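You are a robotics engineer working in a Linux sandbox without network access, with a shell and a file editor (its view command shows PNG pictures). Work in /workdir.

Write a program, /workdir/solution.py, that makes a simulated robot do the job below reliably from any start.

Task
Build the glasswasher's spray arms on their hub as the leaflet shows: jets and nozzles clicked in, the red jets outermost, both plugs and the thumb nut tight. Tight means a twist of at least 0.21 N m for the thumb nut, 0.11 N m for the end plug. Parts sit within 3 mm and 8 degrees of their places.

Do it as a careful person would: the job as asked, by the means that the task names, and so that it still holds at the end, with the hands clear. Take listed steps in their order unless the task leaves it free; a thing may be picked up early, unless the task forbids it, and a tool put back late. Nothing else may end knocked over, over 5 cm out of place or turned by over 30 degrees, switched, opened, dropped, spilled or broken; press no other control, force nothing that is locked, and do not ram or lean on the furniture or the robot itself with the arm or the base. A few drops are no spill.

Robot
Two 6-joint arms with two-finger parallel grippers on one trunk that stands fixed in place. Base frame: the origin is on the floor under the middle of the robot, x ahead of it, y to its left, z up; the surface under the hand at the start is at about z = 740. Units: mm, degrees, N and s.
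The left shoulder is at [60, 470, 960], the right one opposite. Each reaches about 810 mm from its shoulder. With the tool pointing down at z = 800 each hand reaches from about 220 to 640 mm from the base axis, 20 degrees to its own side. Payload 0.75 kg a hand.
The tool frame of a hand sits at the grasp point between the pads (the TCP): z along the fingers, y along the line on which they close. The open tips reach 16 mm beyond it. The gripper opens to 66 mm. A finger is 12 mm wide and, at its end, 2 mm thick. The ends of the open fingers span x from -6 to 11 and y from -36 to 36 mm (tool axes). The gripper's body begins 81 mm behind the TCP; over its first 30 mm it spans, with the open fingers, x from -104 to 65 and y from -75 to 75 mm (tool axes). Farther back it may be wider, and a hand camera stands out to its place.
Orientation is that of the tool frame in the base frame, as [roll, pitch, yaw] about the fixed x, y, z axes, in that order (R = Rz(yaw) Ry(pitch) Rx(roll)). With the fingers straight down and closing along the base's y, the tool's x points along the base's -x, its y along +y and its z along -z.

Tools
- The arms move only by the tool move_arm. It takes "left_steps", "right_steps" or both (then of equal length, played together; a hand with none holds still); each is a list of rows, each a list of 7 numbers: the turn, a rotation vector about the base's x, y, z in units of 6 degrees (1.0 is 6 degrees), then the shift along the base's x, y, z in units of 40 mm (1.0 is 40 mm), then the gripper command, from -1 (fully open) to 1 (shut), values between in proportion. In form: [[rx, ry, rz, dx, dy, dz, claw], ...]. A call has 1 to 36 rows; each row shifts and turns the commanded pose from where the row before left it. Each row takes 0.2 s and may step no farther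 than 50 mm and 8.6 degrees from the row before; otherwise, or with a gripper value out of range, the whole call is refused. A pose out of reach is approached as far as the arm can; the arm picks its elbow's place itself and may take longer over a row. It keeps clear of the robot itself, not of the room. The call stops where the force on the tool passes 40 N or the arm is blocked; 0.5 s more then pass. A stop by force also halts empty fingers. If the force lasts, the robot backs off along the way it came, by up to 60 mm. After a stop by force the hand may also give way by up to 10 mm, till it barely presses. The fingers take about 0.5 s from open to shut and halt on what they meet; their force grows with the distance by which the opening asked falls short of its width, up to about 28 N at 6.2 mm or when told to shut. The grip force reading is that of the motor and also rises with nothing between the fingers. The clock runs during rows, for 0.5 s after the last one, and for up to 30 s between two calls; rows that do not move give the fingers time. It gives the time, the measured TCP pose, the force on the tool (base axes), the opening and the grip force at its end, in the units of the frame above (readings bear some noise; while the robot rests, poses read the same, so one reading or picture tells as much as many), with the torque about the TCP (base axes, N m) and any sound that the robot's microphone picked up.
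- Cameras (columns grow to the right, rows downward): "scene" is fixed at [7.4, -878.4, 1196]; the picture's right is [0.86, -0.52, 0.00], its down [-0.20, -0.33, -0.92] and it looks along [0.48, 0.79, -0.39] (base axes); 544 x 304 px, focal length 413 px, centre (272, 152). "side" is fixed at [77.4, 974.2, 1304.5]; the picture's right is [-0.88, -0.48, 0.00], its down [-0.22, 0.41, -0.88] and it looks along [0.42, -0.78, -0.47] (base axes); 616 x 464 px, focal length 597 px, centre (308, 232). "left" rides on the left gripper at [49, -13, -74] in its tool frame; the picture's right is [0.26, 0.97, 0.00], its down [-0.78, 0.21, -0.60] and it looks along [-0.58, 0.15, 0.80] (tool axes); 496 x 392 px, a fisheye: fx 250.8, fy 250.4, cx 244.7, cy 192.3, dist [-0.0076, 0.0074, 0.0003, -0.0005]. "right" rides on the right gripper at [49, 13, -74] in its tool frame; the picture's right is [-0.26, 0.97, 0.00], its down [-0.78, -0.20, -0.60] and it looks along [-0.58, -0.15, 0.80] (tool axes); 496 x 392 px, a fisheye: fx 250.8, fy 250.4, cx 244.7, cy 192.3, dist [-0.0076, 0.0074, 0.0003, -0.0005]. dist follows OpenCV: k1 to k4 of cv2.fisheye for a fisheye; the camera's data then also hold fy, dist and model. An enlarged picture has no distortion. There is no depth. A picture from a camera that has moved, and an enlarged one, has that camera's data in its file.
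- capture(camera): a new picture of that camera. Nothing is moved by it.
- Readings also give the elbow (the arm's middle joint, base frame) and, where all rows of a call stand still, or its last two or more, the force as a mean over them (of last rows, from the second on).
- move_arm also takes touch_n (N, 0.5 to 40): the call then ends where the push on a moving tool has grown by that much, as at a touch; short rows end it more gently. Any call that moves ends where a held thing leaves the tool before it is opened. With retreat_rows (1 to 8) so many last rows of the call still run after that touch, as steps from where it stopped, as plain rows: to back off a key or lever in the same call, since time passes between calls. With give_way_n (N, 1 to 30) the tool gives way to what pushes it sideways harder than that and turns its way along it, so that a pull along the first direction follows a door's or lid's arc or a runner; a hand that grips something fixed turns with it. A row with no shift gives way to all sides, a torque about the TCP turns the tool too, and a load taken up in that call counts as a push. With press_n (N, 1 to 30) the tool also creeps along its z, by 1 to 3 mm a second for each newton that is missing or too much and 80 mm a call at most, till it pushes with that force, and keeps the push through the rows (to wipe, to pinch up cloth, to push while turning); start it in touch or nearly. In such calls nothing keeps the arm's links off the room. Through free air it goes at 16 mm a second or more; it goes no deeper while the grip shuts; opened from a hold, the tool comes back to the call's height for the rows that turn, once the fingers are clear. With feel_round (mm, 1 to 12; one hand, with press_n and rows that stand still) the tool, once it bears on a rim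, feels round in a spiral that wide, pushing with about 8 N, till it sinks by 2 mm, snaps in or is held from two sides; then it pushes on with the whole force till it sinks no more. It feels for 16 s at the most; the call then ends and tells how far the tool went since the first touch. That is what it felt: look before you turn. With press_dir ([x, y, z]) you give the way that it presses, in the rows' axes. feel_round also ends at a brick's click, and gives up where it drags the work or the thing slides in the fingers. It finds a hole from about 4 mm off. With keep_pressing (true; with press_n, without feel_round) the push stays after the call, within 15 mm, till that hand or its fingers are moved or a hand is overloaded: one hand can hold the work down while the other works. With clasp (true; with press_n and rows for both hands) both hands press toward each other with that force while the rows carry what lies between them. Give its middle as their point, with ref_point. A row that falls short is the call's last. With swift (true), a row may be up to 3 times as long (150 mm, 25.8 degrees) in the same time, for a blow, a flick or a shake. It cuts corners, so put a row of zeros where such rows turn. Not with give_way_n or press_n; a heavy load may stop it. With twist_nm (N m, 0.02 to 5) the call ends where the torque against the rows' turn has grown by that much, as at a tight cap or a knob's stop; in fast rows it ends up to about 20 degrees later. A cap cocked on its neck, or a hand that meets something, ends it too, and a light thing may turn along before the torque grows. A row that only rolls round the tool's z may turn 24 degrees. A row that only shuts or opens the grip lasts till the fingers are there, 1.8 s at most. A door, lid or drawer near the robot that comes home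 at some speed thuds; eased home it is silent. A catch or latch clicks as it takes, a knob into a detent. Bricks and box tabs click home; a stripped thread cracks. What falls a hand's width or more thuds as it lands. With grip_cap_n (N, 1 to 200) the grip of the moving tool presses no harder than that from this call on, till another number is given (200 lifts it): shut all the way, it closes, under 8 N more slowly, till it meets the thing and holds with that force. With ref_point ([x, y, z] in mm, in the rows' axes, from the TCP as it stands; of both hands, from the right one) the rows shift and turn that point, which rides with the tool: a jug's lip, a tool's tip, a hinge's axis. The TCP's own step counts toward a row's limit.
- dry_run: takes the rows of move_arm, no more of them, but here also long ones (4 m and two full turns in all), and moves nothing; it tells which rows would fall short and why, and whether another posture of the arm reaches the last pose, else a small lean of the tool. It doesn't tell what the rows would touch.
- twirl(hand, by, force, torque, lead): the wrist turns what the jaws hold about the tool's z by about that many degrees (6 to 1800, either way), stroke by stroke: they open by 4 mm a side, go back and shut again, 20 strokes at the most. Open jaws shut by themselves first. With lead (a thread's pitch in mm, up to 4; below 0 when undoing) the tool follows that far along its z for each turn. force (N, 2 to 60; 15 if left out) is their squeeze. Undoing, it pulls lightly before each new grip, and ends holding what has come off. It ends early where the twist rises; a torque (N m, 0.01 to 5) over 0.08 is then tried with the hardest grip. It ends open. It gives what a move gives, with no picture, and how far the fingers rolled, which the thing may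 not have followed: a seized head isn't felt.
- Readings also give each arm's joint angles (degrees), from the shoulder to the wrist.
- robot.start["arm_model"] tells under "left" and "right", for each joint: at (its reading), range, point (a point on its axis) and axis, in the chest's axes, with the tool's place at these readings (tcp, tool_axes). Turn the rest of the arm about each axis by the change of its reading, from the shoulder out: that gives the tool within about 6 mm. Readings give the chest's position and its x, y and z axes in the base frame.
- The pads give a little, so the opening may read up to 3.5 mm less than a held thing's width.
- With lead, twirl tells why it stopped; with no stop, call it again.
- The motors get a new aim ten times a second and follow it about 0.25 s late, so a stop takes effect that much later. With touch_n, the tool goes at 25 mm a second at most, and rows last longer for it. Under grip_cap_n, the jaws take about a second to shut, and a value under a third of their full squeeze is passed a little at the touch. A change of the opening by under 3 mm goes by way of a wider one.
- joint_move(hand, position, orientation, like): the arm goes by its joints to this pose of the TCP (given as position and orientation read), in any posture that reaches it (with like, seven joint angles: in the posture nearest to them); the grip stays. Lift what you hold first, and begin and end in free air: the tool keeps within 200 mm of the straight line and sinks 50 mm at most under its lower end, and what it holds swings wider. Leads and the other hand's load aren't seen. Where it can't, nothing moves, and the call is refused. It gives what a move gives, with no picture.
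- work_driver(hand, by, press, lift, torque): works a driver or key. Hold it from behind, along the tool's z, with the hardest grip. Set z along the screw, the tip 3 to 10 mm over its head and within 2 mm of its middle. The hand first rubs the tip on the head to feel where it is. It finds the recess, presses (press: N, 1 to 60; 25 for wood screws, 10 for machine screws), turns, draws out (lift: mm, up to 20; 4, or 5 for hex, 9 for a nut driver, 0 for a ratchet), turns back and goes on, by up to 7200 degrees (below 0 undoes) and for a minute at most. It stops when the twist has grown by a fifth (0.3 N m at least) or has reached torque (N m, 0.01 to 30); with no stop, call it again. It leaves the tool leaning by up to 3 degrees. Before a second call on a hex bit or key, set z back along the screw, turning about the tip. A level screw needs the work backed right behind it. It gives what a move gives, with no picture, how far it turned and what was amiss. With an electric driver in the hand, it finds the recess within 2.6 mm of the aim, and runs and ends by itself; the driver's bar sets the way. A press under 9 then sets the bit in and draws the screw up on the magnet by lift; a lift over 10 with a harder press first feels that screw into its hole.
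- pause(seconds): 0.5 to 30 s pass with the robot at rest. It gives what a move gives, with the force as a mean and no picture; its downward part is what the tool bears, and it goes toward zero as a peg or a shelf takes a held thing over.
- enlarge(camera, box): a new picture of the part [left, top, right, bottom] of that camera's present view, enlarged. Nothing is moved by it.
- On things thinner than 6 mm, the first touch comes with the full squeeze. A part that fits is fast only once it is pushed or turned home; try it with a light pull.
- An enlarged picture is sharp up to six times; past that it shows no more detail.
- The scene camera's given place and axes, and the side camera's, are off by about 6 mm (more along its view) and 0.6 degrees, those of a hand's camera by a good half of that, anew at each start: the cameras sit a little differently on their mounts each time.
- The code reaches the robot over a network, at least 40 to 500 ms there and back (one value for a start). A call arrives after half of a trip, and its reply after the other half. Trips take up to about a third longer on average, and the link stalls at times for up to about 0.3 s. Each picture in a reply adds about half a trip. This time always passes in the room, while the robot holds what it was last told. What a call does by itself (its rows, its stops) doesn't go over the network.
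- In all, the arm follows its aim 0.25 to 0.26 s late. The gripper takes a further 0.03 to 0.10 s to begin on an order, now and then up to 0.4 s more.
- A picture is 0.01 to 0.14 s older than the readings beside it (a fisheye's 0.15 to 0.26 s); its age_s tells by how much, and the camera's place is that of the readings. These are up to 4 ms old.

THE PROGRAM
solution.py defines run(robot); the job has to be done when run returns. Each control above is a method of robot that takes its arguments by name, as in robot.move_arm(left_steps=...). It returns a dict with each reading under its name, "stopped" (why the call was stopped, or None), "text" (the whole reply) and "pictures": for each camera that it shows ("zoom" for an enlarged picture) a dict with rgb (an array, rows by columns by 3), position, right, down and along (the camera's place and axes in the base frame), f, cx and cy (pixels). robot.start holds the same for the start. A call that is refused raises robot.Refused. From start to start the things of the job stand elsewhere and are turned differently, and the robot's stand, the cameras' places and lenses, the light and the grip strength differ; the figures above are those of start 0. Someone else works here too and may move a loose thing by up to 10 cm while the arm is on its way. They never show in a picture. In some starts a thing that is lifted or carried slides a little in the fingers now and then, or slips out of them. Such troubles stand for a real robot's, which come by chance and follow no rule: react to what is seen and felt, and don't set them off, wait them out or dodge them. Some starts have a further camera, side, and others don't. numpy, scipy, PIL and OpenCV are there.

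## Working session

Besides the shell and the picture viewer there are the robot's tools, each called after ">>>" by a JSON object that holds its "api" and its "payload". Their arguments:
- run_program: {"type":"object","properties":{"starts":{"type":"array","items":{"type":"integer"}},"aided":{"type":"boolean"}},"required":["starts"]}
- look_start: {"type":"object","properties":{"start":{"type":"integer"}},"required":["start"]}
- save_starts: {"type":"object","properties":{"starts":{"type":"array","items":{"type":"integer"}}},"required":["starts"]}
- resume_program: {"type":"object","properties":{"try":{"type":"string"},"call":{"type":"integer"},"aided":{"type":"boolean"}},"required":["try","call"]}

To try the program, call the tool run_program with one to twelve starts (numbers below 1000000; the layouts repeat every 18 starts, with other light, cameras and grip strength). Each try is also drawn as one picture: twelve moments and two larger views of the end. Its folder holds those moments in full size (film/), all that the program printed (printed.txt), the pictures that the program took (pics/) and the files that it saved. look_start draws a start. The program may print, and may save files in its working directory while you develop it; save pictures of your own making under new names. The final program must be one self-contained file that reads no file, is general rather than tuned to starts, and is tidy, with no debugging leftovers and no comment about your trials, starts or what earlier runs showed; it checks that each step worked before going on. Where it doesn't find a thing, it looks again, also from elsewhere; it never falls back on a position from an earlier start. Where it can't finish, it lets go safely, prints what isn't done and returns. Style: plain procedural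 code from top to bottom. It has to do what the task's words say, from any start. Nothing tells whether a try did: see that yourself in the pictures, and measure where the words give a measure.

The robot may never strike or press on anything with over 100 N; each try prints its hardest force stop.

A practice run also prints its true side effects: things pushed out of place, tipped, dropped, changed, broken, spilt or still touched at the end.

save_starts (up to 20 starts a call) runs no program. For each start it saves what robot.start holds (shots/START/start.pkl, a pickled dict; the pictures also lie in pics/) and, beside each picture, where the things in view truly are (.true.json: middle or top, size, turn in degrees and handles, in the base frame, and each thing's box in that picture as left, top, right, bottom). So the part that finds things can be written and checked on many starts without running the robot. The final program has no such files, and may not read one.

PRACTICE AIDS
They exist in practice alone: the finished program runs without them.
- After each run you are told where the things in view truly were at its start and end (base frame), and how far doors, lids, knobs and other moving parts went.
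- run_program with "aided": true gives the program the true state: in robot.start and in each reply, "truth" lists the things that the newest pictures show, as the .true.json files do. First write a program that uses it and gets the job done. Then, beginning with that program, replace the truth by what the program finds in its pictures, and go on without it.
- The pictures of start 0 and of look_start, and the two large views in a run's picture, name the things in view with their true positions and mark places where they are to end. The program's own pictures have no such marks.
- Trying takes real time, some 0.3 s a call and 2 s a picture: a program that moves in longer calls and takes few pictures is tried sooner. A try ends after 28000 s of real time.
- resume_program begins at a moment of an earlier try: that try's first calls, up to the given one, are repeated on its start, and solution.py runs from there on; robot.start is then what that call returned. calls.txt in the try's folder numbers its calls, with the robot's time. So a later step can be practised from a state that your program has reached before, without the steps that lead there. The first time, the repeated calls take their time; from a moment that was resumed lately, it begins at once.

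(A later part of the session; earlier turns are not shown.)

```bash
cd /workdir; python3 -c "
import json,glob
for i in range(18):
    T={}
    for f in glob.glob(f'shots/{i}/pics/*.true.json'):
        for t in json.load(open(f))['things']:
            T[(t['name'],tuple(t['centre']))]=t
    print(i,'; '.join(f\"{k[0]} {int(k[1][0])},{int(k[1][1])},{int(k[1][2])}\"+(f\" y{int(t['yaw'])}\" if 'arm' in k[0] else '') for k,t in sorted(T.items())))
    print('   sizes',set((t['name'],tuple(t['size'])) for t in T.values()) if i<2 else '')
"
```

```text
0 bearing ring 695,560,746; drive jet 481,-471,751; drive jet 599,-106,751; end plug 414,-117,756; end plug 522,-437,756; rinse arm 511,381,756 y-91; scrap screen 551,-278,757; spacer sleeve 344,477,761; spray arm hub 501,114,816 y77; thrust washer 339,149,744; thumb nut 268,-390,750; wash arm 509,306,759 y-1; wash jet 276,37,751; wash jet 321,4,751; wash jet 322,-77,751; wash jet 581,-59,751
   sizes {('thumb nut', (32.0, 32.0, 20.0)), ('end plug', (25.0, 25.0, 32.0)), ('thrust washer', (30.0, 30.0, 8.0)), ('scrap screen', (117.0, 117.0, 26.0)), ('drive jet', (18.0, 18.0, 23.0)), ('spray arm hub', (200.0, 140.0, 152.0)), ('wash arm', (360.0, 46.0, 22.0)), ('rinse arm', (36.0, 280.0, 16.0)), ('wash jet', (18.0, 18.0, 23.0)), ('bearing ring', (40.0, 40.0, 12.0)), ('spacer sleeve', (30.0, 30.0, 26.0))}
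1 bearing ring 623,161,746; drive jet 379,-45,751; drive jet 575,-191,751; end plug 525,-183,756; end plug 546,-271,760; rinse arm 540,340,756 y-90; scrap screen 605,-370,757; spacer sleeve 539,140,753; spray arm hub 545,0,816 y-90; thrust washer 339,200,744; thumb nut 582,-507,750; wash arm 540,265,759 y0; wash jet 337,-393,751; wash jet 367,-309,755; wash jet 367,-259,755; wash jet 432,-148,751
   sizes {('thumb nut', (32.0, 32.0, 20.0)), ('end plug', (25.0, 25.0, 32.0)), ('thrust washer', (30.0, 30.0, 8.0)), ('scrap screen', (117.0, 117.0, 26.0)), ('drive jet', (18.0, 18.0, 23.0)), ('spray arm hub', (200.0, 140.0, 152.0)), ('wash arm', (360.0, 46.0, 22.0)), ('rinse arm', (36.0, 280.0, 16.0)), ('wash jet', (18.0, 18.0, 23.0)), ('bearing ring', (40.0, 40.0, 12.0)), ('spacer sleeve', (30.0, 30.0, 26.0))}
2 bearing ring 465,20,746; drive jet 549,-334,751; drive jet 643,-402,751; end plug 316,-648,756; end plug 495,-404,760; rinse arm 490,190,756 y-90; scrap screen 555,-520,757; spacer sleeve 574,253,761; spray arm hub 557,-203,816 y8; thrust washer 392,352,744; thumb nut 358,-336,750; wash arm 490,115,759 y0; wash jet 287,-400,751; wash jet 316,-114,751; wash jet 362,-667,751; wash jet 663,-351,751
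   sizes 
3 bearing ring 526,448,754; drive jet 421,-132,751; drive jet 438,-439,751; end plug 294,-101,756; end plug 312,-186,760; rinse arm 479,596,748 y90; scrap screen 555,-320,757; spacer sleeve 565,181,753; spray arm hub 457,28,816 y-83; thrust washer 634,374,752; thumb nut 635,63,750; wash arm 490,315,759 y0; wash jet 281,-341,751; wash jet 523,-129,751; wash jet 532,-417,749; wash jet 671,-273,751
   sizes 
4 bearing ring 667,342,754; drive jet 271,-335,751; drive jet 382,6,751; end plug 277,-405,756; end plug 352,-132,752; rinse arm 478,509,756 y81; scrap screen 555,-320,757; spacer sleeve 400,354,761; spray arm hub 501,55,816 y-92; thrust washer 345,129,744; thumb nut 406,-116,750; wash arm 645,62,751 y-89; wash jet 331,7,751; wash jet 335,-77,751; wash jet 398,53,751; wash jet 599,-206,755
   sizes 
5 bearing ring 620,569,754; drive jet 312,61,751; drive jet 314,-212,755; end plug 286,-105,756; end plug 347,-2,756; rinse arm 488,507,756 y-90; scrap screen 555,-220,757; spacer sleeve 356,326,753; spray arm hub 435,169,816 y91; thrust washer 660,495,752; thumb nut 574,45,750; wash arm 651,160,751 y-95; wash jet 304,-331,751; wash jet 483,-355,751; wash jet 516,-130,755; wash jet 583,108,751
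   sizes 
6 bearing ring 544,511,754; drive jet 338,-285,751; drive jet 341,14,751; end plug 383,-410,756; end plug 741,-213,756; rinse arm 540,440,756 y-90; scrap screen 605,-270,757; spacer sleeve 583,602,753; spray arm hub 565,150,816 y-23; thrust washer 432,496,752; thumb nut 670,-79,750; wash arm 540,365,759 y0; wash jet 365,-241,753; wash jet 412,-60,751; wash jet 451,-72,751; wash jet 515,6,751
   sizes 
7 bearing ring 561,218,746; drive jet 420,-419,751; drive jet 540,-136,751; end plug 355,-49,756; end plug 407,-131,756; rinse arm 477,421,756 y-94; scrap screen 543,-309,757; spacer sleeve 336,170,753; spray arm hub 564,45,816 y-73; thrust washer 462,202,744; thumb nut 316,-123,750; wash arm 473,346,759 y-4; wash jet 346,107,751; wash jet 469,-177,756; wash jet 591,-185,755; wash jet 673,-185,751
   sizes 
8 bearing ring 543,598,746; drive jet 375,-382,751; drive jet 484,-163,755; end plug 273,-188,756; end plug 702,-163,756; rinse arm 490,440,756 y-90; scrap screen 555,-270,757; spacer sleeve 456,374,761; spray arm hub 496,166,816 y-96; thrust washer 439,501,752; thumb nut 380,105,750; wash arm 653,121,751 y-95; wash jet 290,-144,751; wash jet 398,-302,758; wash jet 528,-138,755; wash jet 653,-344,751
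   sizes 
9 bearing ring 645,510,755; drive jet 430,-423,751; drive jet 603,-95,751; end plug 329,-122,756; end plug 436,58,756; rinse arm 412,208,748 y-82; scrap screen 554,-293,757; spacer sleeve 613,224,753; spray arm hub 579,80,816 y-2; thrust washer 514,482,752; thumb nut 509,-101,750; wash arm 476,335,759 y-5; wash jet 318,-30,751; wash jet 486,-446,751; wash jet 549,-462,751; wash jet 681,-245,751
   sizes 
10 bearing ring 503,323,746; drive jet 372,-305,751; drive jet 404,-397,751; end plug 332,-29,756; end plug 579,-331,756; rinse arm 515,510,756 y-92; scrap screen 555,-220,757; spacer sleeve 338,277,753; spray arm hub 572,144,816 y-49; thrust washer 335,204,744; thumb nut 361,72,750; wash arm 512,435,759 y-2; wash jet 303,66,751; wash jet 434,-26,751; wash jet 514,-99,755; wash jet 667,-85,751
   sizes 
11 bearing ring 633,236,746; drive jet 307,-374,751; drive jet 411,-442,751; end plug 292,-30,756; end plug 311,-226,760; rinse arm 486,466,756 y91; scrap screen 555,-270,757; spacer sleeve 461,273,753; spray arm hub 568,61,816 y-123; thrust washer 566,219,744; thumb nut 597,-144,754; wash arm 355,97,751 y88; wash jet 281,-268,751; wash jet 436,-127,756; wash jet 483,-354,751; wash jet 718,-162,751
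   sizes 
12 bearing ring 671,549,754; drive jet 333,22,751; drive jet 348,74,751; end plug 440,-361,756; end plug 578,-344,752; rinse arm 505,474,756 y-96; scrap screen 555,-220,757; spacer sleeve 456,293,753; spray arm hub 495,150,816 y-90; thrust washer 502,682,744; thumb nut 660,-119,750; wash arm 498,399,759 y-6; wash jet 287,50,751; wash jet 313,-176,755; wash jet 393,45,751; wash jet 540,-13,751
   sizes 
13 bearing ring 505,631,746; drive jet 371,91,751; drive jet 458,-447,751; end plug 326,-255,756; end plug 345,-409,756; rinse arm 515,433,756 y-90; scrap screen 605,-270,757; spacer sleeve 483,482,761; spray arm hub 556,146,816 y-126; thrust washer 580,530,752; thumb nut 632,-28,750; wash arm 515,358,759 y0; wash jet 321,-307,751; wash jet 400,-80,751; wash jet 412,93,751; wash jet 658,-128,755
   sizes 
14 bearing ring 601,450,746; drive jet 273,-418,751; drive jet 648,-222,751; end plug 276,-362,756; end plug 366,-223,756; rinse arm 515,264,756 y-90; scrap screen 555,-420,757; spacer sleeve 663,336,761; spray arm hub 534,27,816 y4; thrust washer 315,94,744; thumb nut 320,-581,750; wash arm 515,189,759 y0; wash jet 374,-275,756; wash jet 394,-13,751; wash jet 567,-177,751; wash jet 633,-134,751
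   sizes 
15 bearing ring 488,86,746; drive jet 458,-227,751; drive jet 572,-548,751; end plug 386,-188,756; end plug 663,-353,756; rinse arm 486,340,756 y-84; scrap screen 547,-433,757; spacer sleeve 407,92,753; spray arm hub 448,-51,816 y-162; thrust washer 344,413,752; thumb nut 649,-74,750; wash arm 494,265,759 y6; wash jet 287,-372,751; wash jet 445,-276,756; wash jet 592,-219,751; wash jet 596,-142,751
   sizes 
16 bearing ring 436,-8,754; drive jet 427,-453,751; drive jet 433,-730,751; end plug 281,-430,756; end plug 284,-372,756; rinse arm 465,89,756 y-90; scrap screen 555,-620,757; spacer sleeve 389,240,753; spray arm hub 471,-297,816 y-119; thrust washer 609,261,744; thumb nut 593,-500,754; wash arm 516,-104,751 y-173; wash jet 348,-782,751; wash jet 518,-726,751; wash jet 559,-446,751; wash jet 640,-493,751
   sizes 
17 bearing ring 484,20,746; drive jet 312,-185,751; drive jet 381,-327,751; end plug 329,-324,756; end plug 475,-656,756; rinse arm 490,190,756 y-90; scrap screen 555,-520,757; spacer sleeve 461,354,753; spray arm hub 562,-186,816 y109; thrust washer 523,365,744; thumb nut 403,-656,750; wash arm 490,115,759 y0; wash jet 422,-320,751; wash jet 484,-378,755; wash jet 556,-632,751; wash jet 592,-409,755
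   sizes 
```

View /workdir/dev/m_side_0.png

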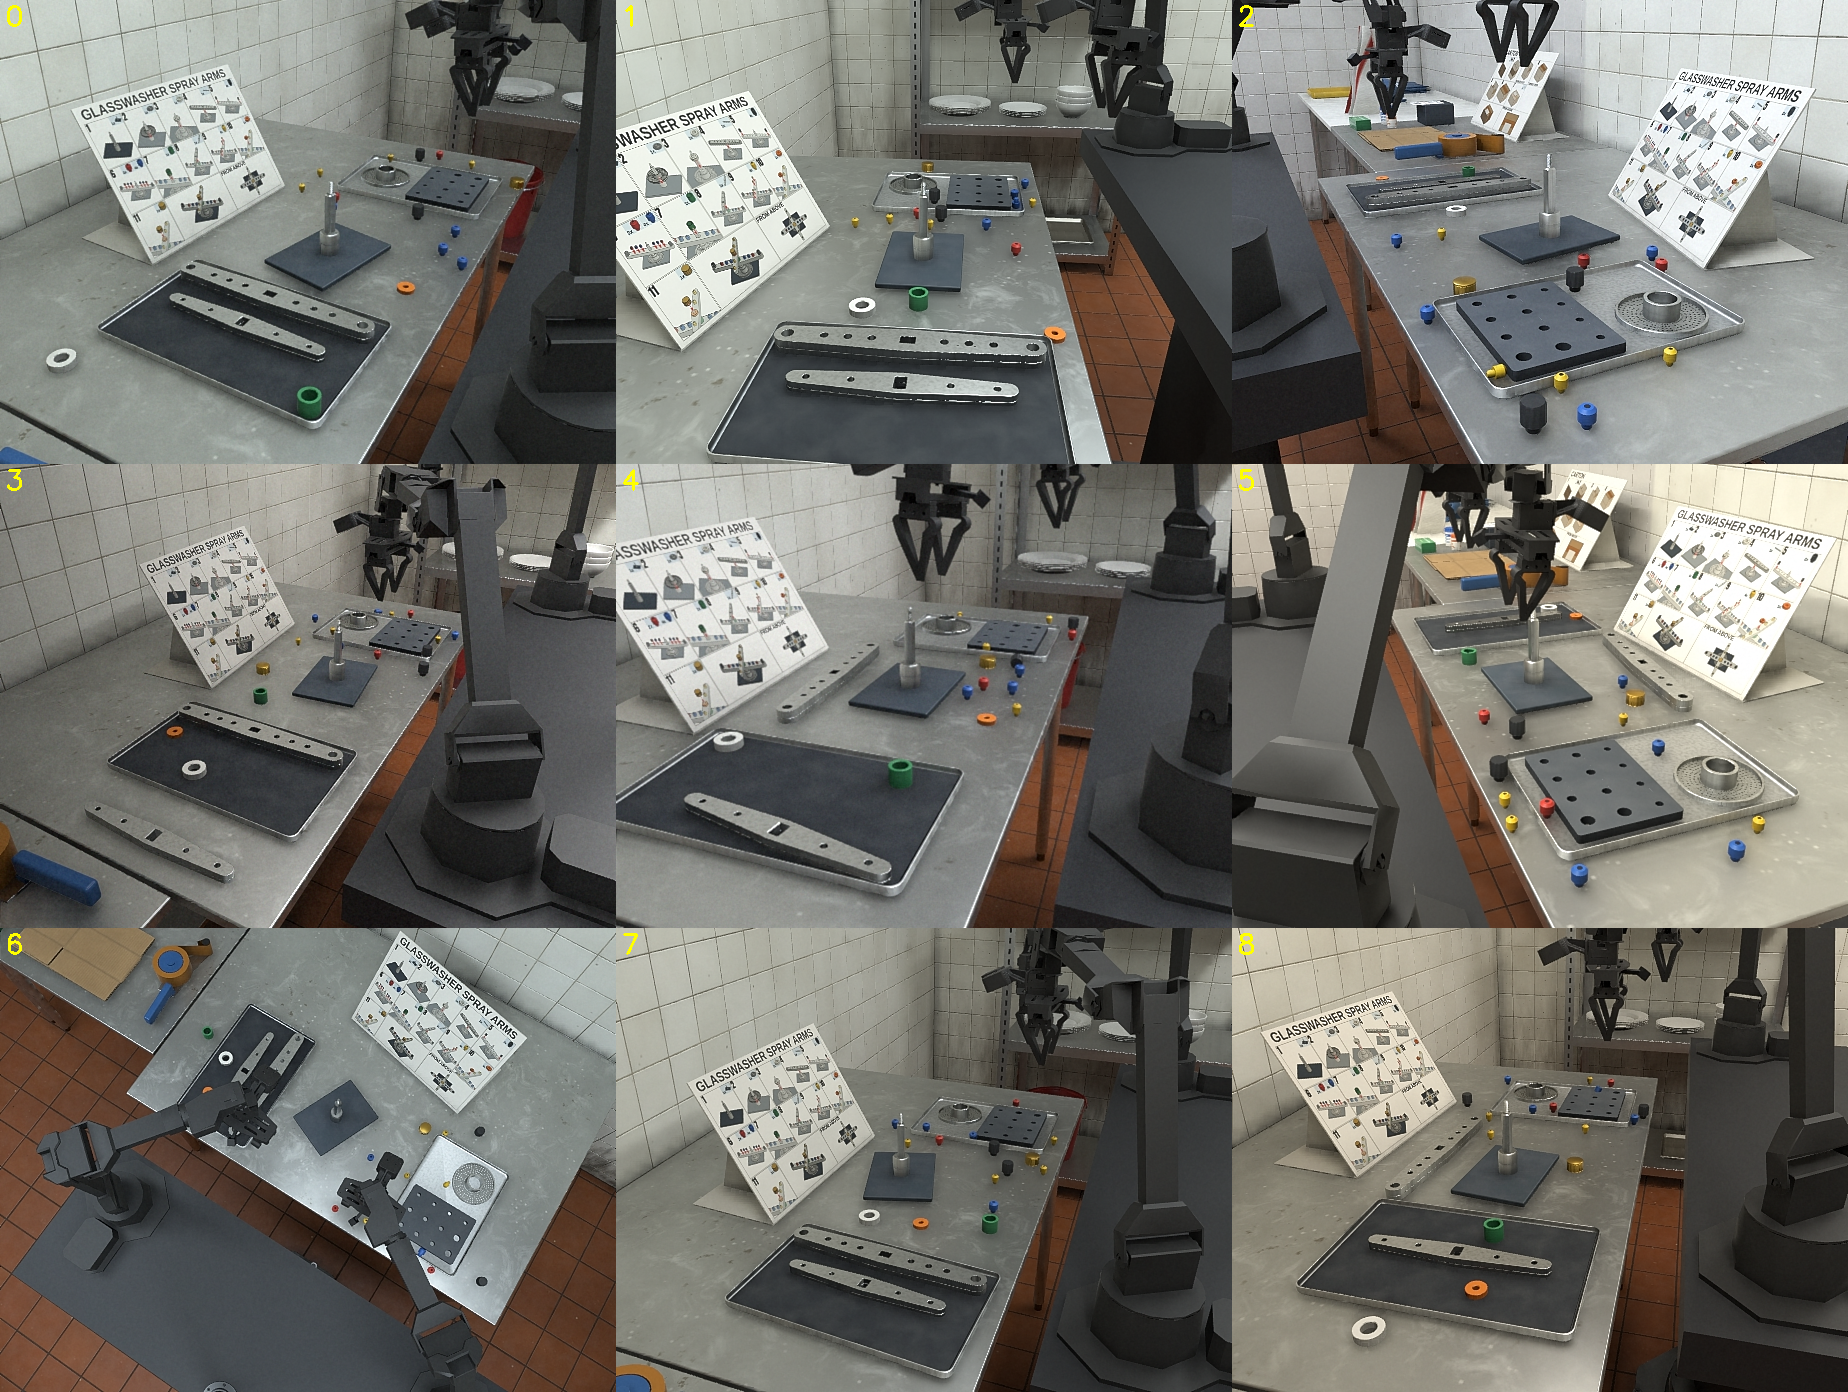

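View /workdir/dev/m_scene_0.png

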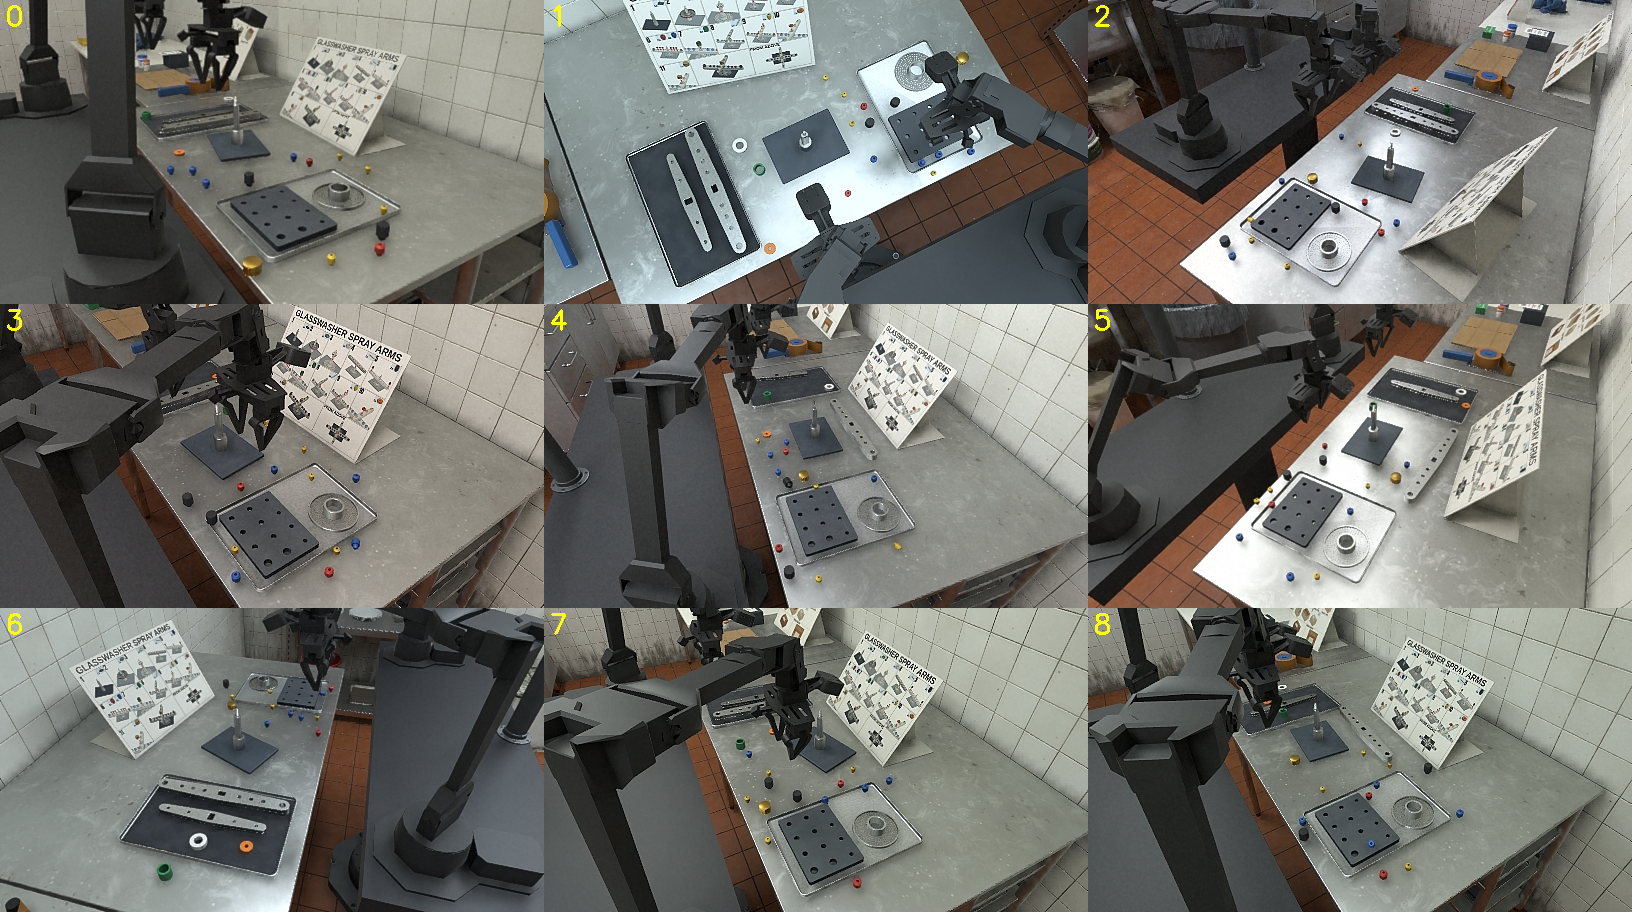

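View /workdir/dev/m_scene_1.png

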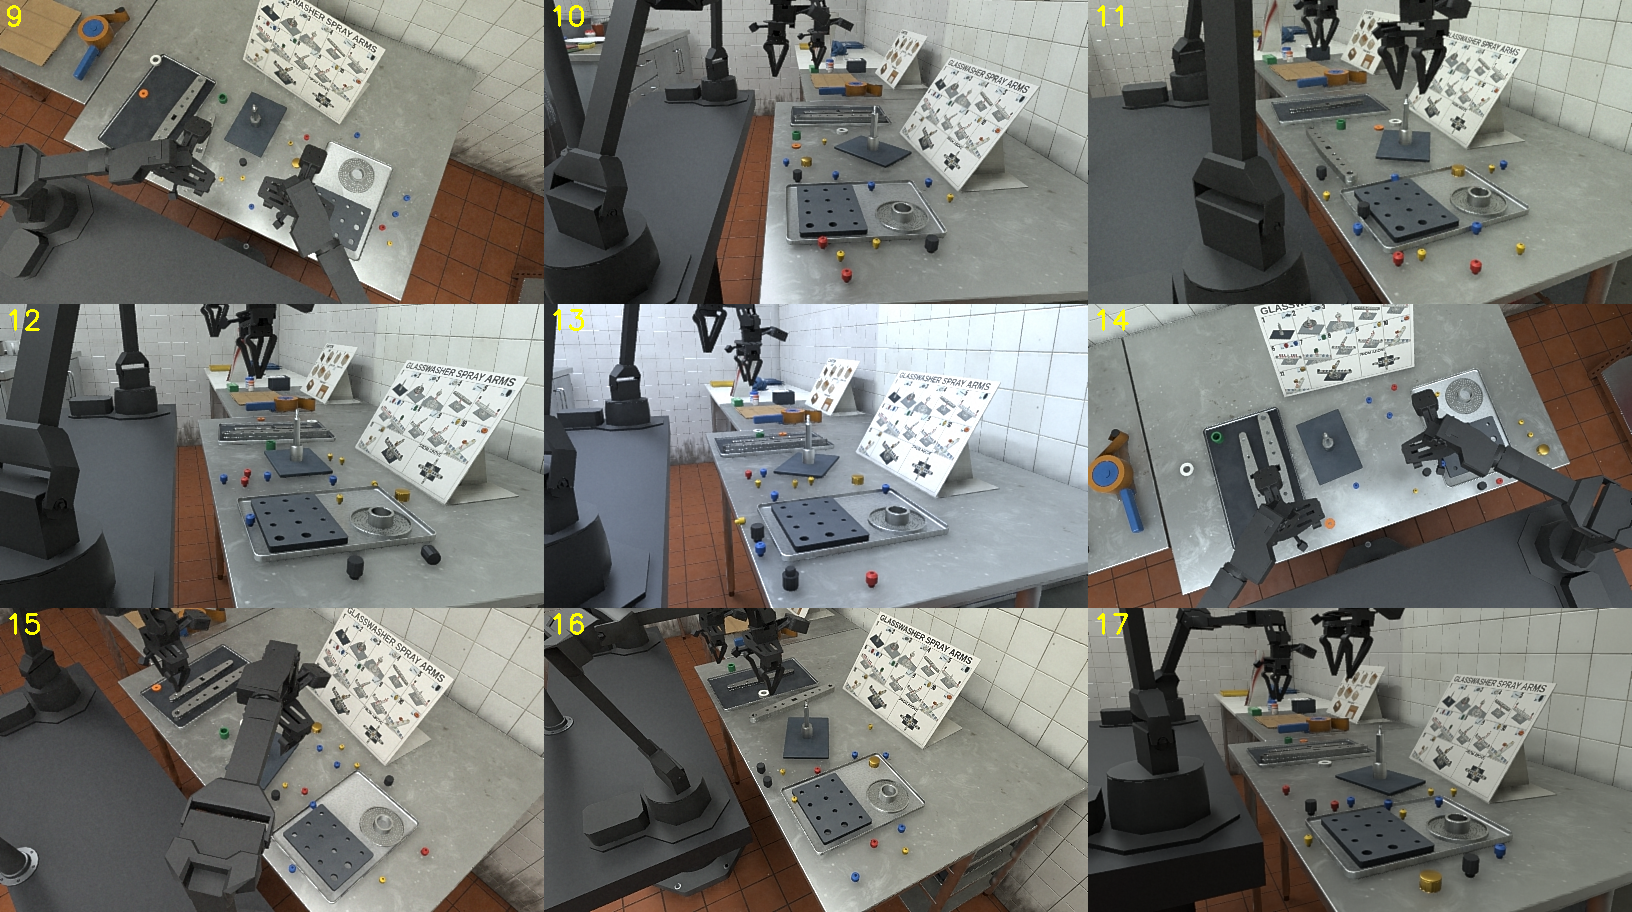

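```bash
cd /workdir; cat > solution.py <<'E'
import numpy as np, cv2, time
def run(robot):
    print(dir(robot))
    def z(cam, box, name):
        r = robot.enlarge(camera=cam, box=box)
        p = r['pictures']['zoom']
        print(name, {k:(v.shape if k=='rgb' else v) for k,v in p.items()}, r.get('time'), r['text'])
        cv2.imwrite(name+'.png', p['rgb'][:,:,::-1])
    z('left',[75,250,285,392],'all')
    for i,(x,y) in enumerate([(90,250),(150,255),(210,265),(80,300),(140,310),(210,320)]):
        z('left',[x,y,x+80,y+70],f'leaf{i}')
    z('side',[60,50,300,270],'sideall')
    z('side',[280,170,380,270],'hub')
E
```

```text
(no output)
```

>>> {"api": "run_program", "payload": {"starts": [0], "aided": true}}

```text
start 0: the program ran to its end; ended at 1 s after 9 calls; force stops 0; side effects: none; picture: runs/003_start0/film.png
truly, at the start (base frame, mm): spray arm hub middle [501.0, 114.0, 816.0], turned 77.0 degrees; scrap screen middle [551.0, -278.0, 757.0], turned -90.0 degrees; bearing ring middle [695.0, 560.0, 746.0], turned -22.0 degrees; wash arm middle [509.0, 306.0, 759.0], turned -1.0 degrees; spacer sleeve middle [344.0, 477.0, 761.0], turned -119.0 degrees; rinse arm middle [511.0, 381.0, 756.0], turned -91.0 degrees; thrust washer middle [339.0, 149.0, 744.0], turned 96.0 degrees; thumb nut middle [268.0, -390.0, 750.0], turned 133.0 degrees; wash jet middle [581.0, -59.0, 751.0], turned 150.0 degrees; wash jet middle [322.0, -77.0, 751.0], turned -138.0 degrees; wash jet middle [276.0, 37.0, 751.0], turned 13.0 degrees; wash jet middle [321.0, 4.0, 751.0], turned 120.0 degrees; drive jet middle [481.0, -471.0, 751.0], turned -5.0 degrees; drive jet middle [599.0, -106.0, 751.0], turned -171.0 degrees; end plug middle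 [414.0, -117.0, 756.0], turned 150.0 degrees; end plug middle [522.0, -437.0, 756.0], turned 15.0 degrees
truly, at the end (base frame, mm): spray arm hub middle [501.0, 114.0, 816.0], turned 77.0 degrees; scrap screen middle [551.0, -278.0, 757.0], turned -90.0 degrees; bearing ring middle [695.0, 560.0, 746.0], turned -22.0 degrees; wash arm middle [509.0, 306.0, 759.0], turned -1.0 degrees; spacer sleeve middle [344.0, 477.0, 761.0], turned -119.0 degrees; rinse arm middle [511.0, 381.0, 756.0], turned -91.0 degrees; thrust washer middle [339.0, 149.0, 744.0], turned 96.0 degrees; thumb nut middle [268.0, -390.0, 750.0], turned 133.0 degrees; wash jet middle [581.0, -59.0, 751.0], turned 150.0 degrees; wash jet middle [322.0, -77.0, 751.0], turned -138.0 degrees; wash jet middle [276.0, 37.0, 751.0], turned 13.0 degrees; wash jet middle [321.0, 4.0, 751.0], turned 120.0 degrees; drive jet middle [481.0, -471.0, 751.0], turned -5.0 degrees; drive jet middle [599.0, -106.0, 751.0], turned -171.0 degrees; end plug middle [414.0, -117.0, 756.0], turned 150.0 degrees; end plug middle [522.0, -437.0, 756.0], turned 15.0 degrees
n
leaf0 {'position': array([ 227.7,   75. , 1133.8]), 'right': array([-0.2528,  0.9672,  0.0227]), 'down': array([0.7842, 0.1912, 0.5904]), 'along': array([ 0.5667,  0.1671, -0.8069]), 'f': 1025.7, 'cx': 816.7, 'cy': -214.0, 'age_s': 0.217, 'rgb': (496, 496, 3)} None 4.09 times; it has an f, cx and cy of its own
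leaf1 {'position': array([ 227.5,   75.1, 1133.8]), 'right': array([-0.2528,  0.9672,  0.0252]), 'down': array([0.7848, 0.1898, 0.5899]), 'along': array([ 0.5657,  0.1689, -0.8071]), 'f': 1294.7, 'cx': 573.3, 'cy': -320.3, 'age_s': 0.224, 'rgb': (496, 496, 3)} None 5.16 times; it has an f, cx and cy of its own
leaf2 {'position': array([ 227.5,   75.2, 1133.8]), 'right': array([-0.2528,  0.9672,  0.0256]), 'down': array([0.785 , 0.1895, 0.5898]), 'along': array([ 0.5656,  0.1692, -0.8071]), 'f': 1365.2, 'cx': 214.4, 'cy': -400.2, 'age_s': 0.207, 'rgb': (496, 496, 3)} None 5.44 times; it has an f, cx and cy of its own
leaf3 {'position': array([ 227.5,   75.2, 1133.8]), 'right': array([-0.2528,  0.9672,  0.0257]), 'down': array([0.785 , 0.1895, 0.5898]), 'along': array([ 0.5656,  0.1693, -0.8071]), 'f': 814.4, 'cx': 802.7, 'cy': -381.5, 'age_s': 0.201, 'rgb': (496, 496, 3)} None 3.25 times; it has an f, cx and cy of its own
leaf4 {'position': array([ 227.5,   75.2, 1133.8]), 'right': array([-0.2528,  0.9672,  0.0257]), 'down': array([0.785 , 0.1895, 0.5898]), 'along': array([ 0.5656,  0.1693, -0.8071]), 'f': 986.5, 'cx': 579.0, 'cy': -503.9, 'age_s': 0.208, 'rgb': (496, 496, 3)} None 3.93 times; it has an f, cx and cy of its own
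leaf5 {'position': array([ 227.5,   75.2, 1133.8]), 'right': array([-0.2528,  0.9672,  0.0257]), 'down': array([0.785 , 0.1895, 0.5898]), 'along': array([ 0.5656,  0.1692, -0.8071]), 'f': 1063.5, 'cx': 217.9, 'cy': -596.4, 'age_s': 0.221, 'rgb': (496, 496, 3)} None 4.24 times; it has an f, cx and cy of its own
sideall {'position': array([  77.4,  974.2, 1304.5]), 'right': array([-0.8788, -0.4772,  0.    ]), 'down': array([-0.2248,  0.4141, -0.882 ]), 'along': array([ 0.4209, -0.7751, -0.4712]), 'f': 1259.1, 'cx': 578.0, 'cy': 383.9, 'age_s': 0.042, 'rgb': (464, 616, 3)} None 2.11 times; it has an f, cx and cy of its own
hub {'position': array([  77.4,  974.2, 1304.5]), 'right': array([-0.8788, -0.4772,  0.    ]), 'down': array([-0.2248,  0.4141, -0.882 ]), 'along': array([ 0.4209, -0.7751, -0.4712]), 'f': 2770.1, 'cx': 205.9, 'cy': 287.7, 'age_s': 0.078, 'rgb': (464, 616, 3)} None 4.64 times; it has an f, cx and cy of its own
```

```bash
cd /workdir; ls -R runs/003_start0 | head -70; head -c 1500 runs/003_start0/printed.txt; cat runs/003_start0/calls.txt; cd runs/003_start0; python3 -c "
import cv2,numpy as np,glob
f=[glob.glob(f'**/leaf{i}.png',recursive=True)[0] for i in range(6)]
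I=[cv2.imread(x) for x in f]
M=np.vstack([np.hstack(I[:3]),np.hstack(I[3:])])
cv2.imwrite('/workdir/dev/leaf.png',M[::-1,::-1])
"
```

```text
runs/003_start0:
all.png
calls.txt
film
film.png
hub.png
leaf0.png
leaf1.png
leaf2.png
leaf3.png
leaf4.png
leaf5.png
pics
printed.txt
sideall.png
solution.py

runs/003_start0/film:
00_0s.png
01_0s.png
02_0s.png
03_0s.png
04_0s.png
05_0s.png
06_1s.png
07_1s.png
08_1s.png
09_1s.png
10_1s.png
11_1s.png

runs/003_start0/pics:
000_left.json
000_left.png
000_right.json
000_right.png
000_scene.json
000_scene.png
000_side.json
000_side.png
001_zoom.json
001_zoom.png
002_zoom.json
002_zoom.png
003_zoom.json
003_zoom.png
004_zoom.json
004_zoom.png
005_zoom.json
005_zoom.png
006_zoom.json
006_zoom.png
007_zoom.json
007_zoom.png
008_zoom.json
008_zoom.png
009_zoom.json
009_zoom.png
['Refused', '__class__', '__delattr__', '__dict__', '__dir__', '__doc__', '__eq__', '__firstlineno__', '__format__', '__ge__', '__getattr__', '__getattribute__', '__getstate__', '__gt__', '__hash__', '__init__', '__init_subclass__', '__le__', '__lt__', '__module__', '__ne__', '__new__', '__reduce__', '__reduce_ex__', '__repr__', '__setattr__', '__sizeof__', '__static_attributes__', '__str__', '__subclasshook__', '__weakref__', '_answer', '_n', 'start']
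all {'position': array([ 227.8,   74.9, 1133.7]), 'right': array([-0.2528,  0.9673,  0.022 ]), 'down': array([0.784 , 0.1914, 0.5905]), 'along': array([ 0.567 ,  0.1666, -0.8068]), 'f': 374.0, 'cx': 417.4, 'cy': -42.5, 'age_s': 0.2, 'rgb': (496, 496, 3)} None 1.49 times; it has an f, cx and cy of its own
leaf0 {'position': array([ 227.7,   75. , 1133.8]), 'right': array([-0.2528,  0.9672,  0.0227]), 'down': array([0.7842, 0.1912, 0.5904]), 'along': array([ 0.5667,  0.1671, -0.8069]), 'f': 1025.7, 'cx': 816.7, 'cy': -214.0, 'age_s': 0.217, 'rgb': (496, 496, 3)} None 4.09 times; it has an f, cx and cy of its own
leaf1 {'position': array([ 227.5,   75.1, 1133.8]), 'right': array([-0.2528,  0.9672,  0.0252]), 'down': array([0.7848, 0.1898, 0.5899]), 'along': array([ 0.5657,  0.1689, -0.8071]), 'f': 1294.7, 'cx': 573.3, 'cy': -320.3, 'age_s': 0.224, 'rgb': (496, 496, 3)} None 5.16 times; it has an f, cx and cy of its own
leaf2 {'position': array([ 227.5,   75.2, 1133.8]), 'right': array([-0.2528,  0.9672,  0.0256]), 'down': array([01 0.1 s enlarge
2 0.2 s enlarge
3 0.4 s enlarge
4 0.5 s enlarge
5 0.7 s enlarge
6 0.8 s enlarge
7 1.0 s enlarge
8 1.1 s enlarge
9 1.3 s enlarge
```

View /workdir/dev/leaf.png

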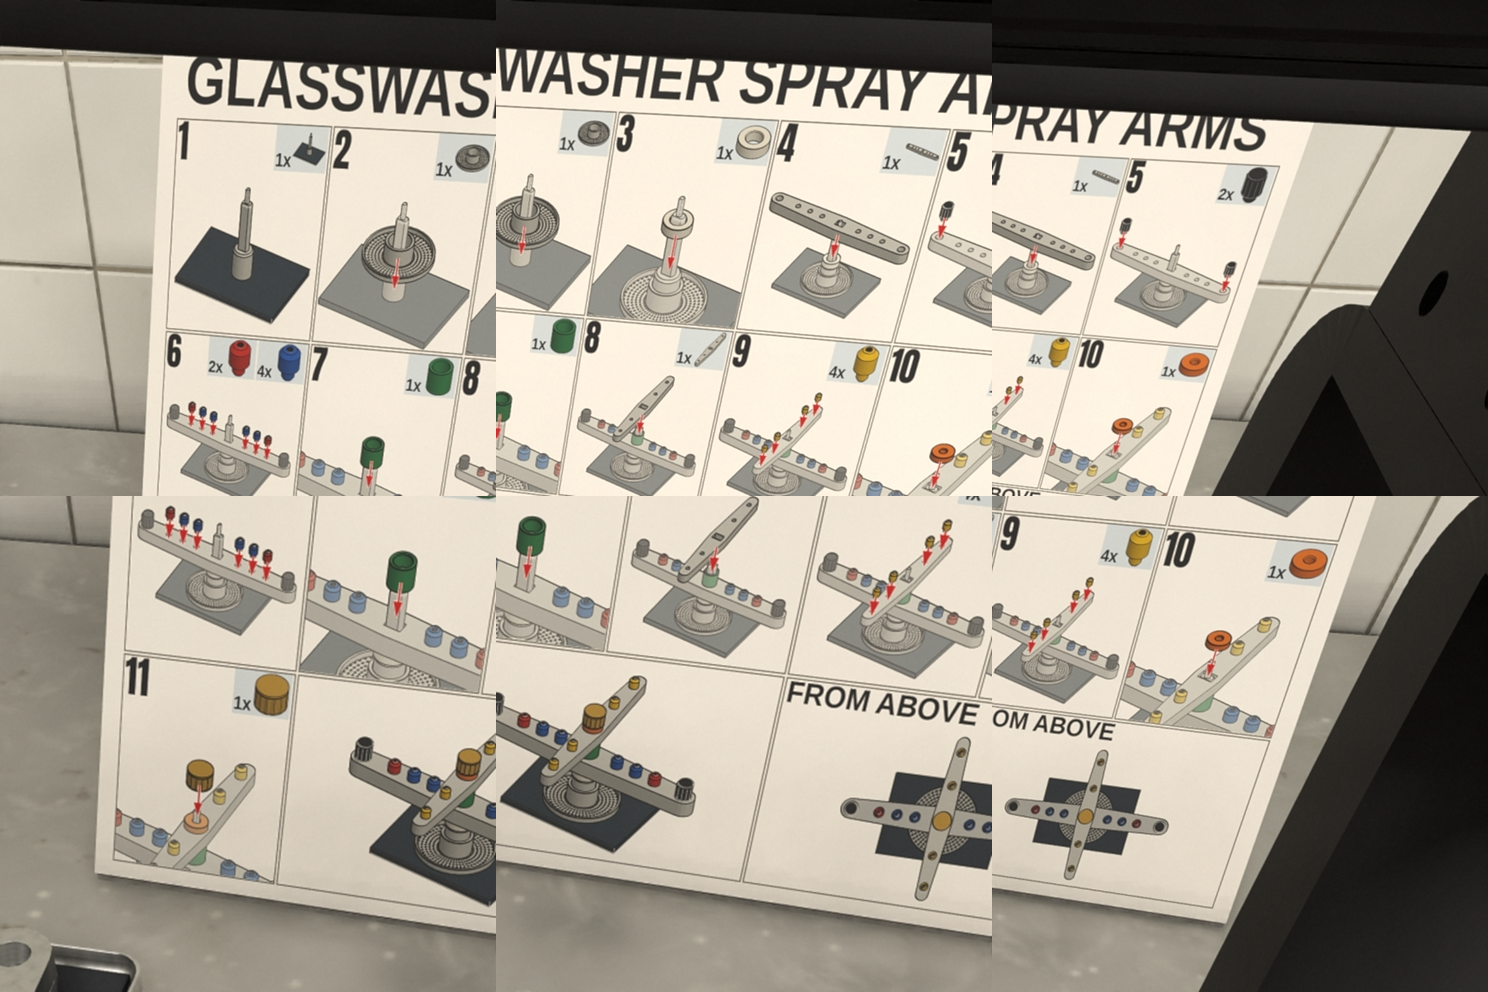

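View /workdir/runs/003_start0/hub.png

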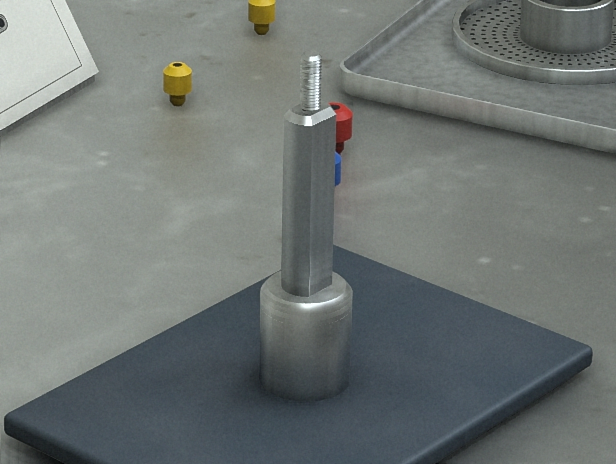

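View /workdir/runs/003_start0/film.png

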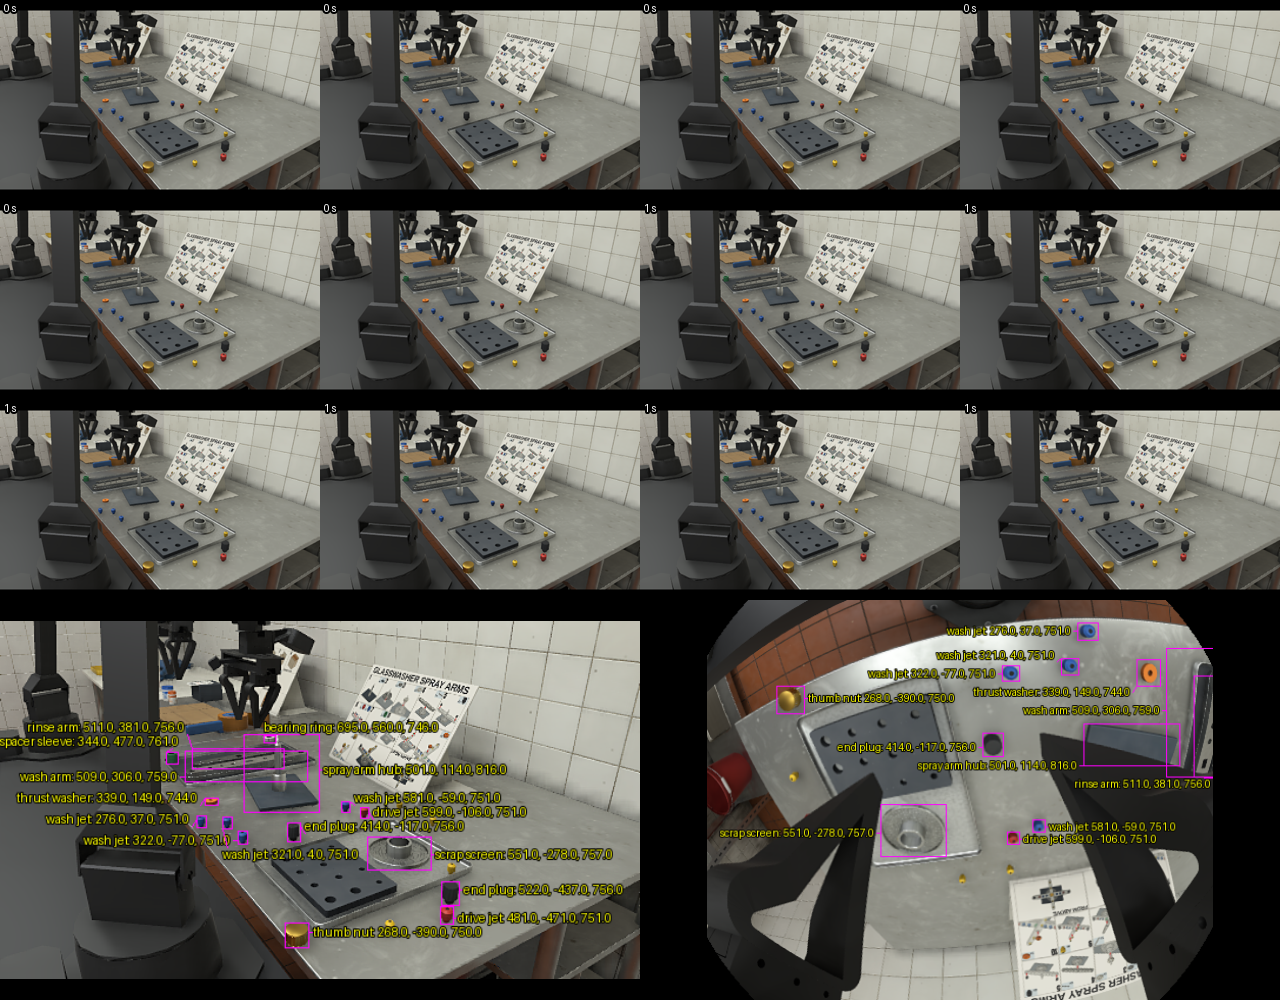

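```bash
cd /workdir; cat > solution.py <<'E'
import numpy as np, cv2, time, pickle
def run(robot):
    def show(r, n, t0):
        print('==', n, round(time.time()-t0,2), 's real', {k:v['rgb'].shape for k,v in r.get('pictures',{}).items()})
        print(r['text'])
        print([k for k in r])
    t=time.time(); r=robot.move_arm(left_steps=[[0,0,0,0,1,0,-1]]*4); show(r,'move',t)
    print(r.get('truth'))
    t=time.time(); r=robot.move_arm(left_steps=[[0,0,0,0,0,0,-1]]*4); show(r,'still',t)
    t=time.time(); r=robot.pause(seconds=0.5); show(r,'pause',t)
    t=time.time(); r=robot.capture(camera='left'); show(r,'cap',t)
    t=time.time(); r=robot.enlarge(camera='left',box=[150,100,350,300]); show(r,'enl',t)
    t=time.time(); r=robot.dry_run(left_steps=[[0,0,0,10,0,-3,-1]]); show(r,'dry',t)
    t=time.time(); r=robot.joint_move(hand='left',position=[400,300,950],orientation=[180,0,180]); show(r,'jm',t)
    t=time.time(); r=robot.move_arm(left_steps=[[0,0,0,0,0,0,1]]); show(r,'shut',t)
    t=time.time(); r=robot.move_arm(left_steps=[[0,0,0,0,0,0,0]]); show(r,'half',t)
    t=time.time(); r=robot.twirl(hand='left',by=90); show(r,'twirl',t)
E
```

```text
(no output)
```

>>> {"api": "run_program", "payload": {"starts": [0], "aided": true}}

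```text
start 0: the program ran to its end; ended at 11 s after 10 calls; force stops 0; side effects: none; picture: runs/004_start0/film.png
truly, at the start (base frame, mm): spray arm hub middle [501.0, 114.0, 816.0], turned 77.0 degrees; scrap screen middle [551.0, -278.0, 757.0], turned -90.0 degrees; bearing ring middle [695.0, 560.0, 746.0], turned -22.0 degrees; wash arm middle [509.0, 306.0, 759.0], turned -1.0 degrees; spacer sleeve middle [344.0, 477.0, 761.0], turned -119.0 degrees; rinse arm middle [511.0, 381.0, 756.0], turned -91.0 degrees; thrust washer middle [339.0, 149.0, 744.0], turned 96.0 degrees; thumb nut middle [268.0, -390.0, 750.0], turned 133.0 degrees; wash jet middle [581.0, -59.0, 751.0], turned 150.0 degrees; wash jet middle [322.0, -77.0, 751.0], turned -138.0 degrees; wash jet middle [276.0, 37.0, 751.0], turned 13.0 degrees; wash jet middle [321.0, 4.0, 751.0], turned 120.0 degrees; drive jet middle [481.0, -471.0, 751.0], turned -5.0 degrees; drive jet middle [599.0, -106.0, 751.0], turned -171.0 degrees; end plug middle [414.0, -117.0, 756.0], turned 150.0 degrees; end plug middle [522.0, -437.0, 756.0], turned 15.0 degrees
truly, at the end (base frame, mm): spray arm hub middle [501.0, 114.0, 816.0], turned 77.0 degrees; scrap screen middle [551.0, -278.0, 757.0], turned -90.0 degrees; bearing ring middle [695.0, 560.0, 746.0], turned -22.0 degrees; wash arm middle [509.0, 306.0, 759.0], turned -1.0 degrees; spacer sleeve middle [344.0, 477.0, 761.0], turned -119.0 degrees; rinse arm middle [511.0, 381.0, 756.0], turned -91.0 degrees; thrust washer middle [339.0, 149.0, 744.0], turned 96.0 degrees; thumb nut middle [268.0, -390.0, 750.0], turned 133.0 degrees; wash jet middle [581.0, -59.0, 751.0], turned 150.0 degrees; wash jet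 middle [322.0, -77.0, 751.0], turned -138.0 degrees; wash jet middle [276.0, 37.0, 751.0], turned 13.0 degrees; wash jet middle [321.0, 4.0, 751.0], turned 120.0 degrees; drive jet middle [481.0, -471.0, 751.0], turned -5.0 degrees; drive jet middle [599.0, -106.0, 751.0], turned -171.0 degrees; end plug middle [414.0, -117.0, 756.0], turned 150.0 degrees; end plug middle [522.0, -437.0, 756.0], turned 15.0 degrees
_orientation: [179.6, -0.5, 180.0]
left_force: [0.3, 0.3, 1.6]
left_mean force: [0.21, -0.28, 1.09]
left_moment: [0.02, 0.02, 0.05]
left_opening: 33.0
left_gripper_force: 0.1
left_joint angles: [26.8, 7.8, 0.0, 102.1, -0.1, 70.7, 26.8]
left_elbow: [149.0, 425.1, 1249.1]
right_position: [322.8, -141.9, 1010.0]
right_orientation: [-179.2, -0.7, -179.7]
right_force: [0.7, 1.2, 0.0]
right_mean force: [0.26, 0.47, 0.43]
right_moment: [-0.06, 0.03, -0.02]
right_opening: 66.0
right_gripper_force: 0.1
right_joint angles: [51.2, 13.0, 0.0, 82.6, 0.1, 85.5, 50.8]
right_elbow: [139.0, -371.9, 1239.0]
left joints allow a turn about the tool's z of: [200.0, -140.0]
chest position: [0.1, -0.0, 960.1]
chest axes: [[1.0, 0.0, 0.0], [0.0, 1.0, 0.0], [0.0, 0.0, 1.0]]
['stopped', 'text', 'time', 'left_position', 'left_orientation', 'left_force', 'left_mean force', 'left_moment', 'left_opening', 'left_gripper_force', 'left_joint angles', 'left_elbow', 'right_position', 'right_orientation', 'right_force', 'right_mean force', 'right_moment', 'right_opening', 'right_gripper_force', 'right_joint angles', 'right_elbow', "left joints allow a turn about the tool's z of", 'chest position', 'chest axes', 'truth', 'pictures']
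== twirl 2.43 s real {}
time: 11.3
left_position: [398.7, 299.7, 946.5]
left_orientation: [179.6, -0.6, 180.0]
left_force: [0.0, -0.5, 0.7]
left_mean force: [0.03, -0.25, 1.03]
left_moment: [-0.01, -0.01, 0.04]
left_opening: 0.3
left_gripper_force: 0.1
left_joint angles: [26.8, 7.8, 0.0, 102.2, -0.1, 70.7, 26.7]
left_elbow: [149.0, 425.1, 1249.1]
right_position: [322.7, -142.0, 1010.0]
right_orientation: [-179.2, -0.7, -179.7]
right_force: [-0.1, 0.8, -0.3]
right_mean force: [0.37, 0.49, 0.17]
right_moment: [0.06, 0.01, 0.0]
right_opening: 66.0
right_gripper_force: 0.2
right_joint angles: [51.2, 13.0, 0.0, 82.6, 0.1, 85.5, 50.8]
right_elbow: [139.0, -371.9, 1239.0]
chest position: [0.1, -0.0, 960.1]
chest axes: [[1.0, 0.0, 0.0], [0.0, 1.0, 0.0], [0.0, 0.0, 1.0]]
fingers rolled: 0.0
strokes: 0
stopped: the jaws are shut, and hold nothing
['stopped', 'text', 'time', 'left_position', 'left_orientation', 'left_force', 'left_mean force', 'left_moment', 'left_opening', 'left_gripper_force', 'left_joint angles', 'left_elbow', 'right_position', 'right_orientation', 'right_force', 'right_mean force', 'right_moment', 'right_opening', 'right_gripper_force', 'right_joint angles', 'right_elbow', 'chest position', 'chest axes', 'fingers rolled', 'strokes', 'truth', 'pictures']
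```

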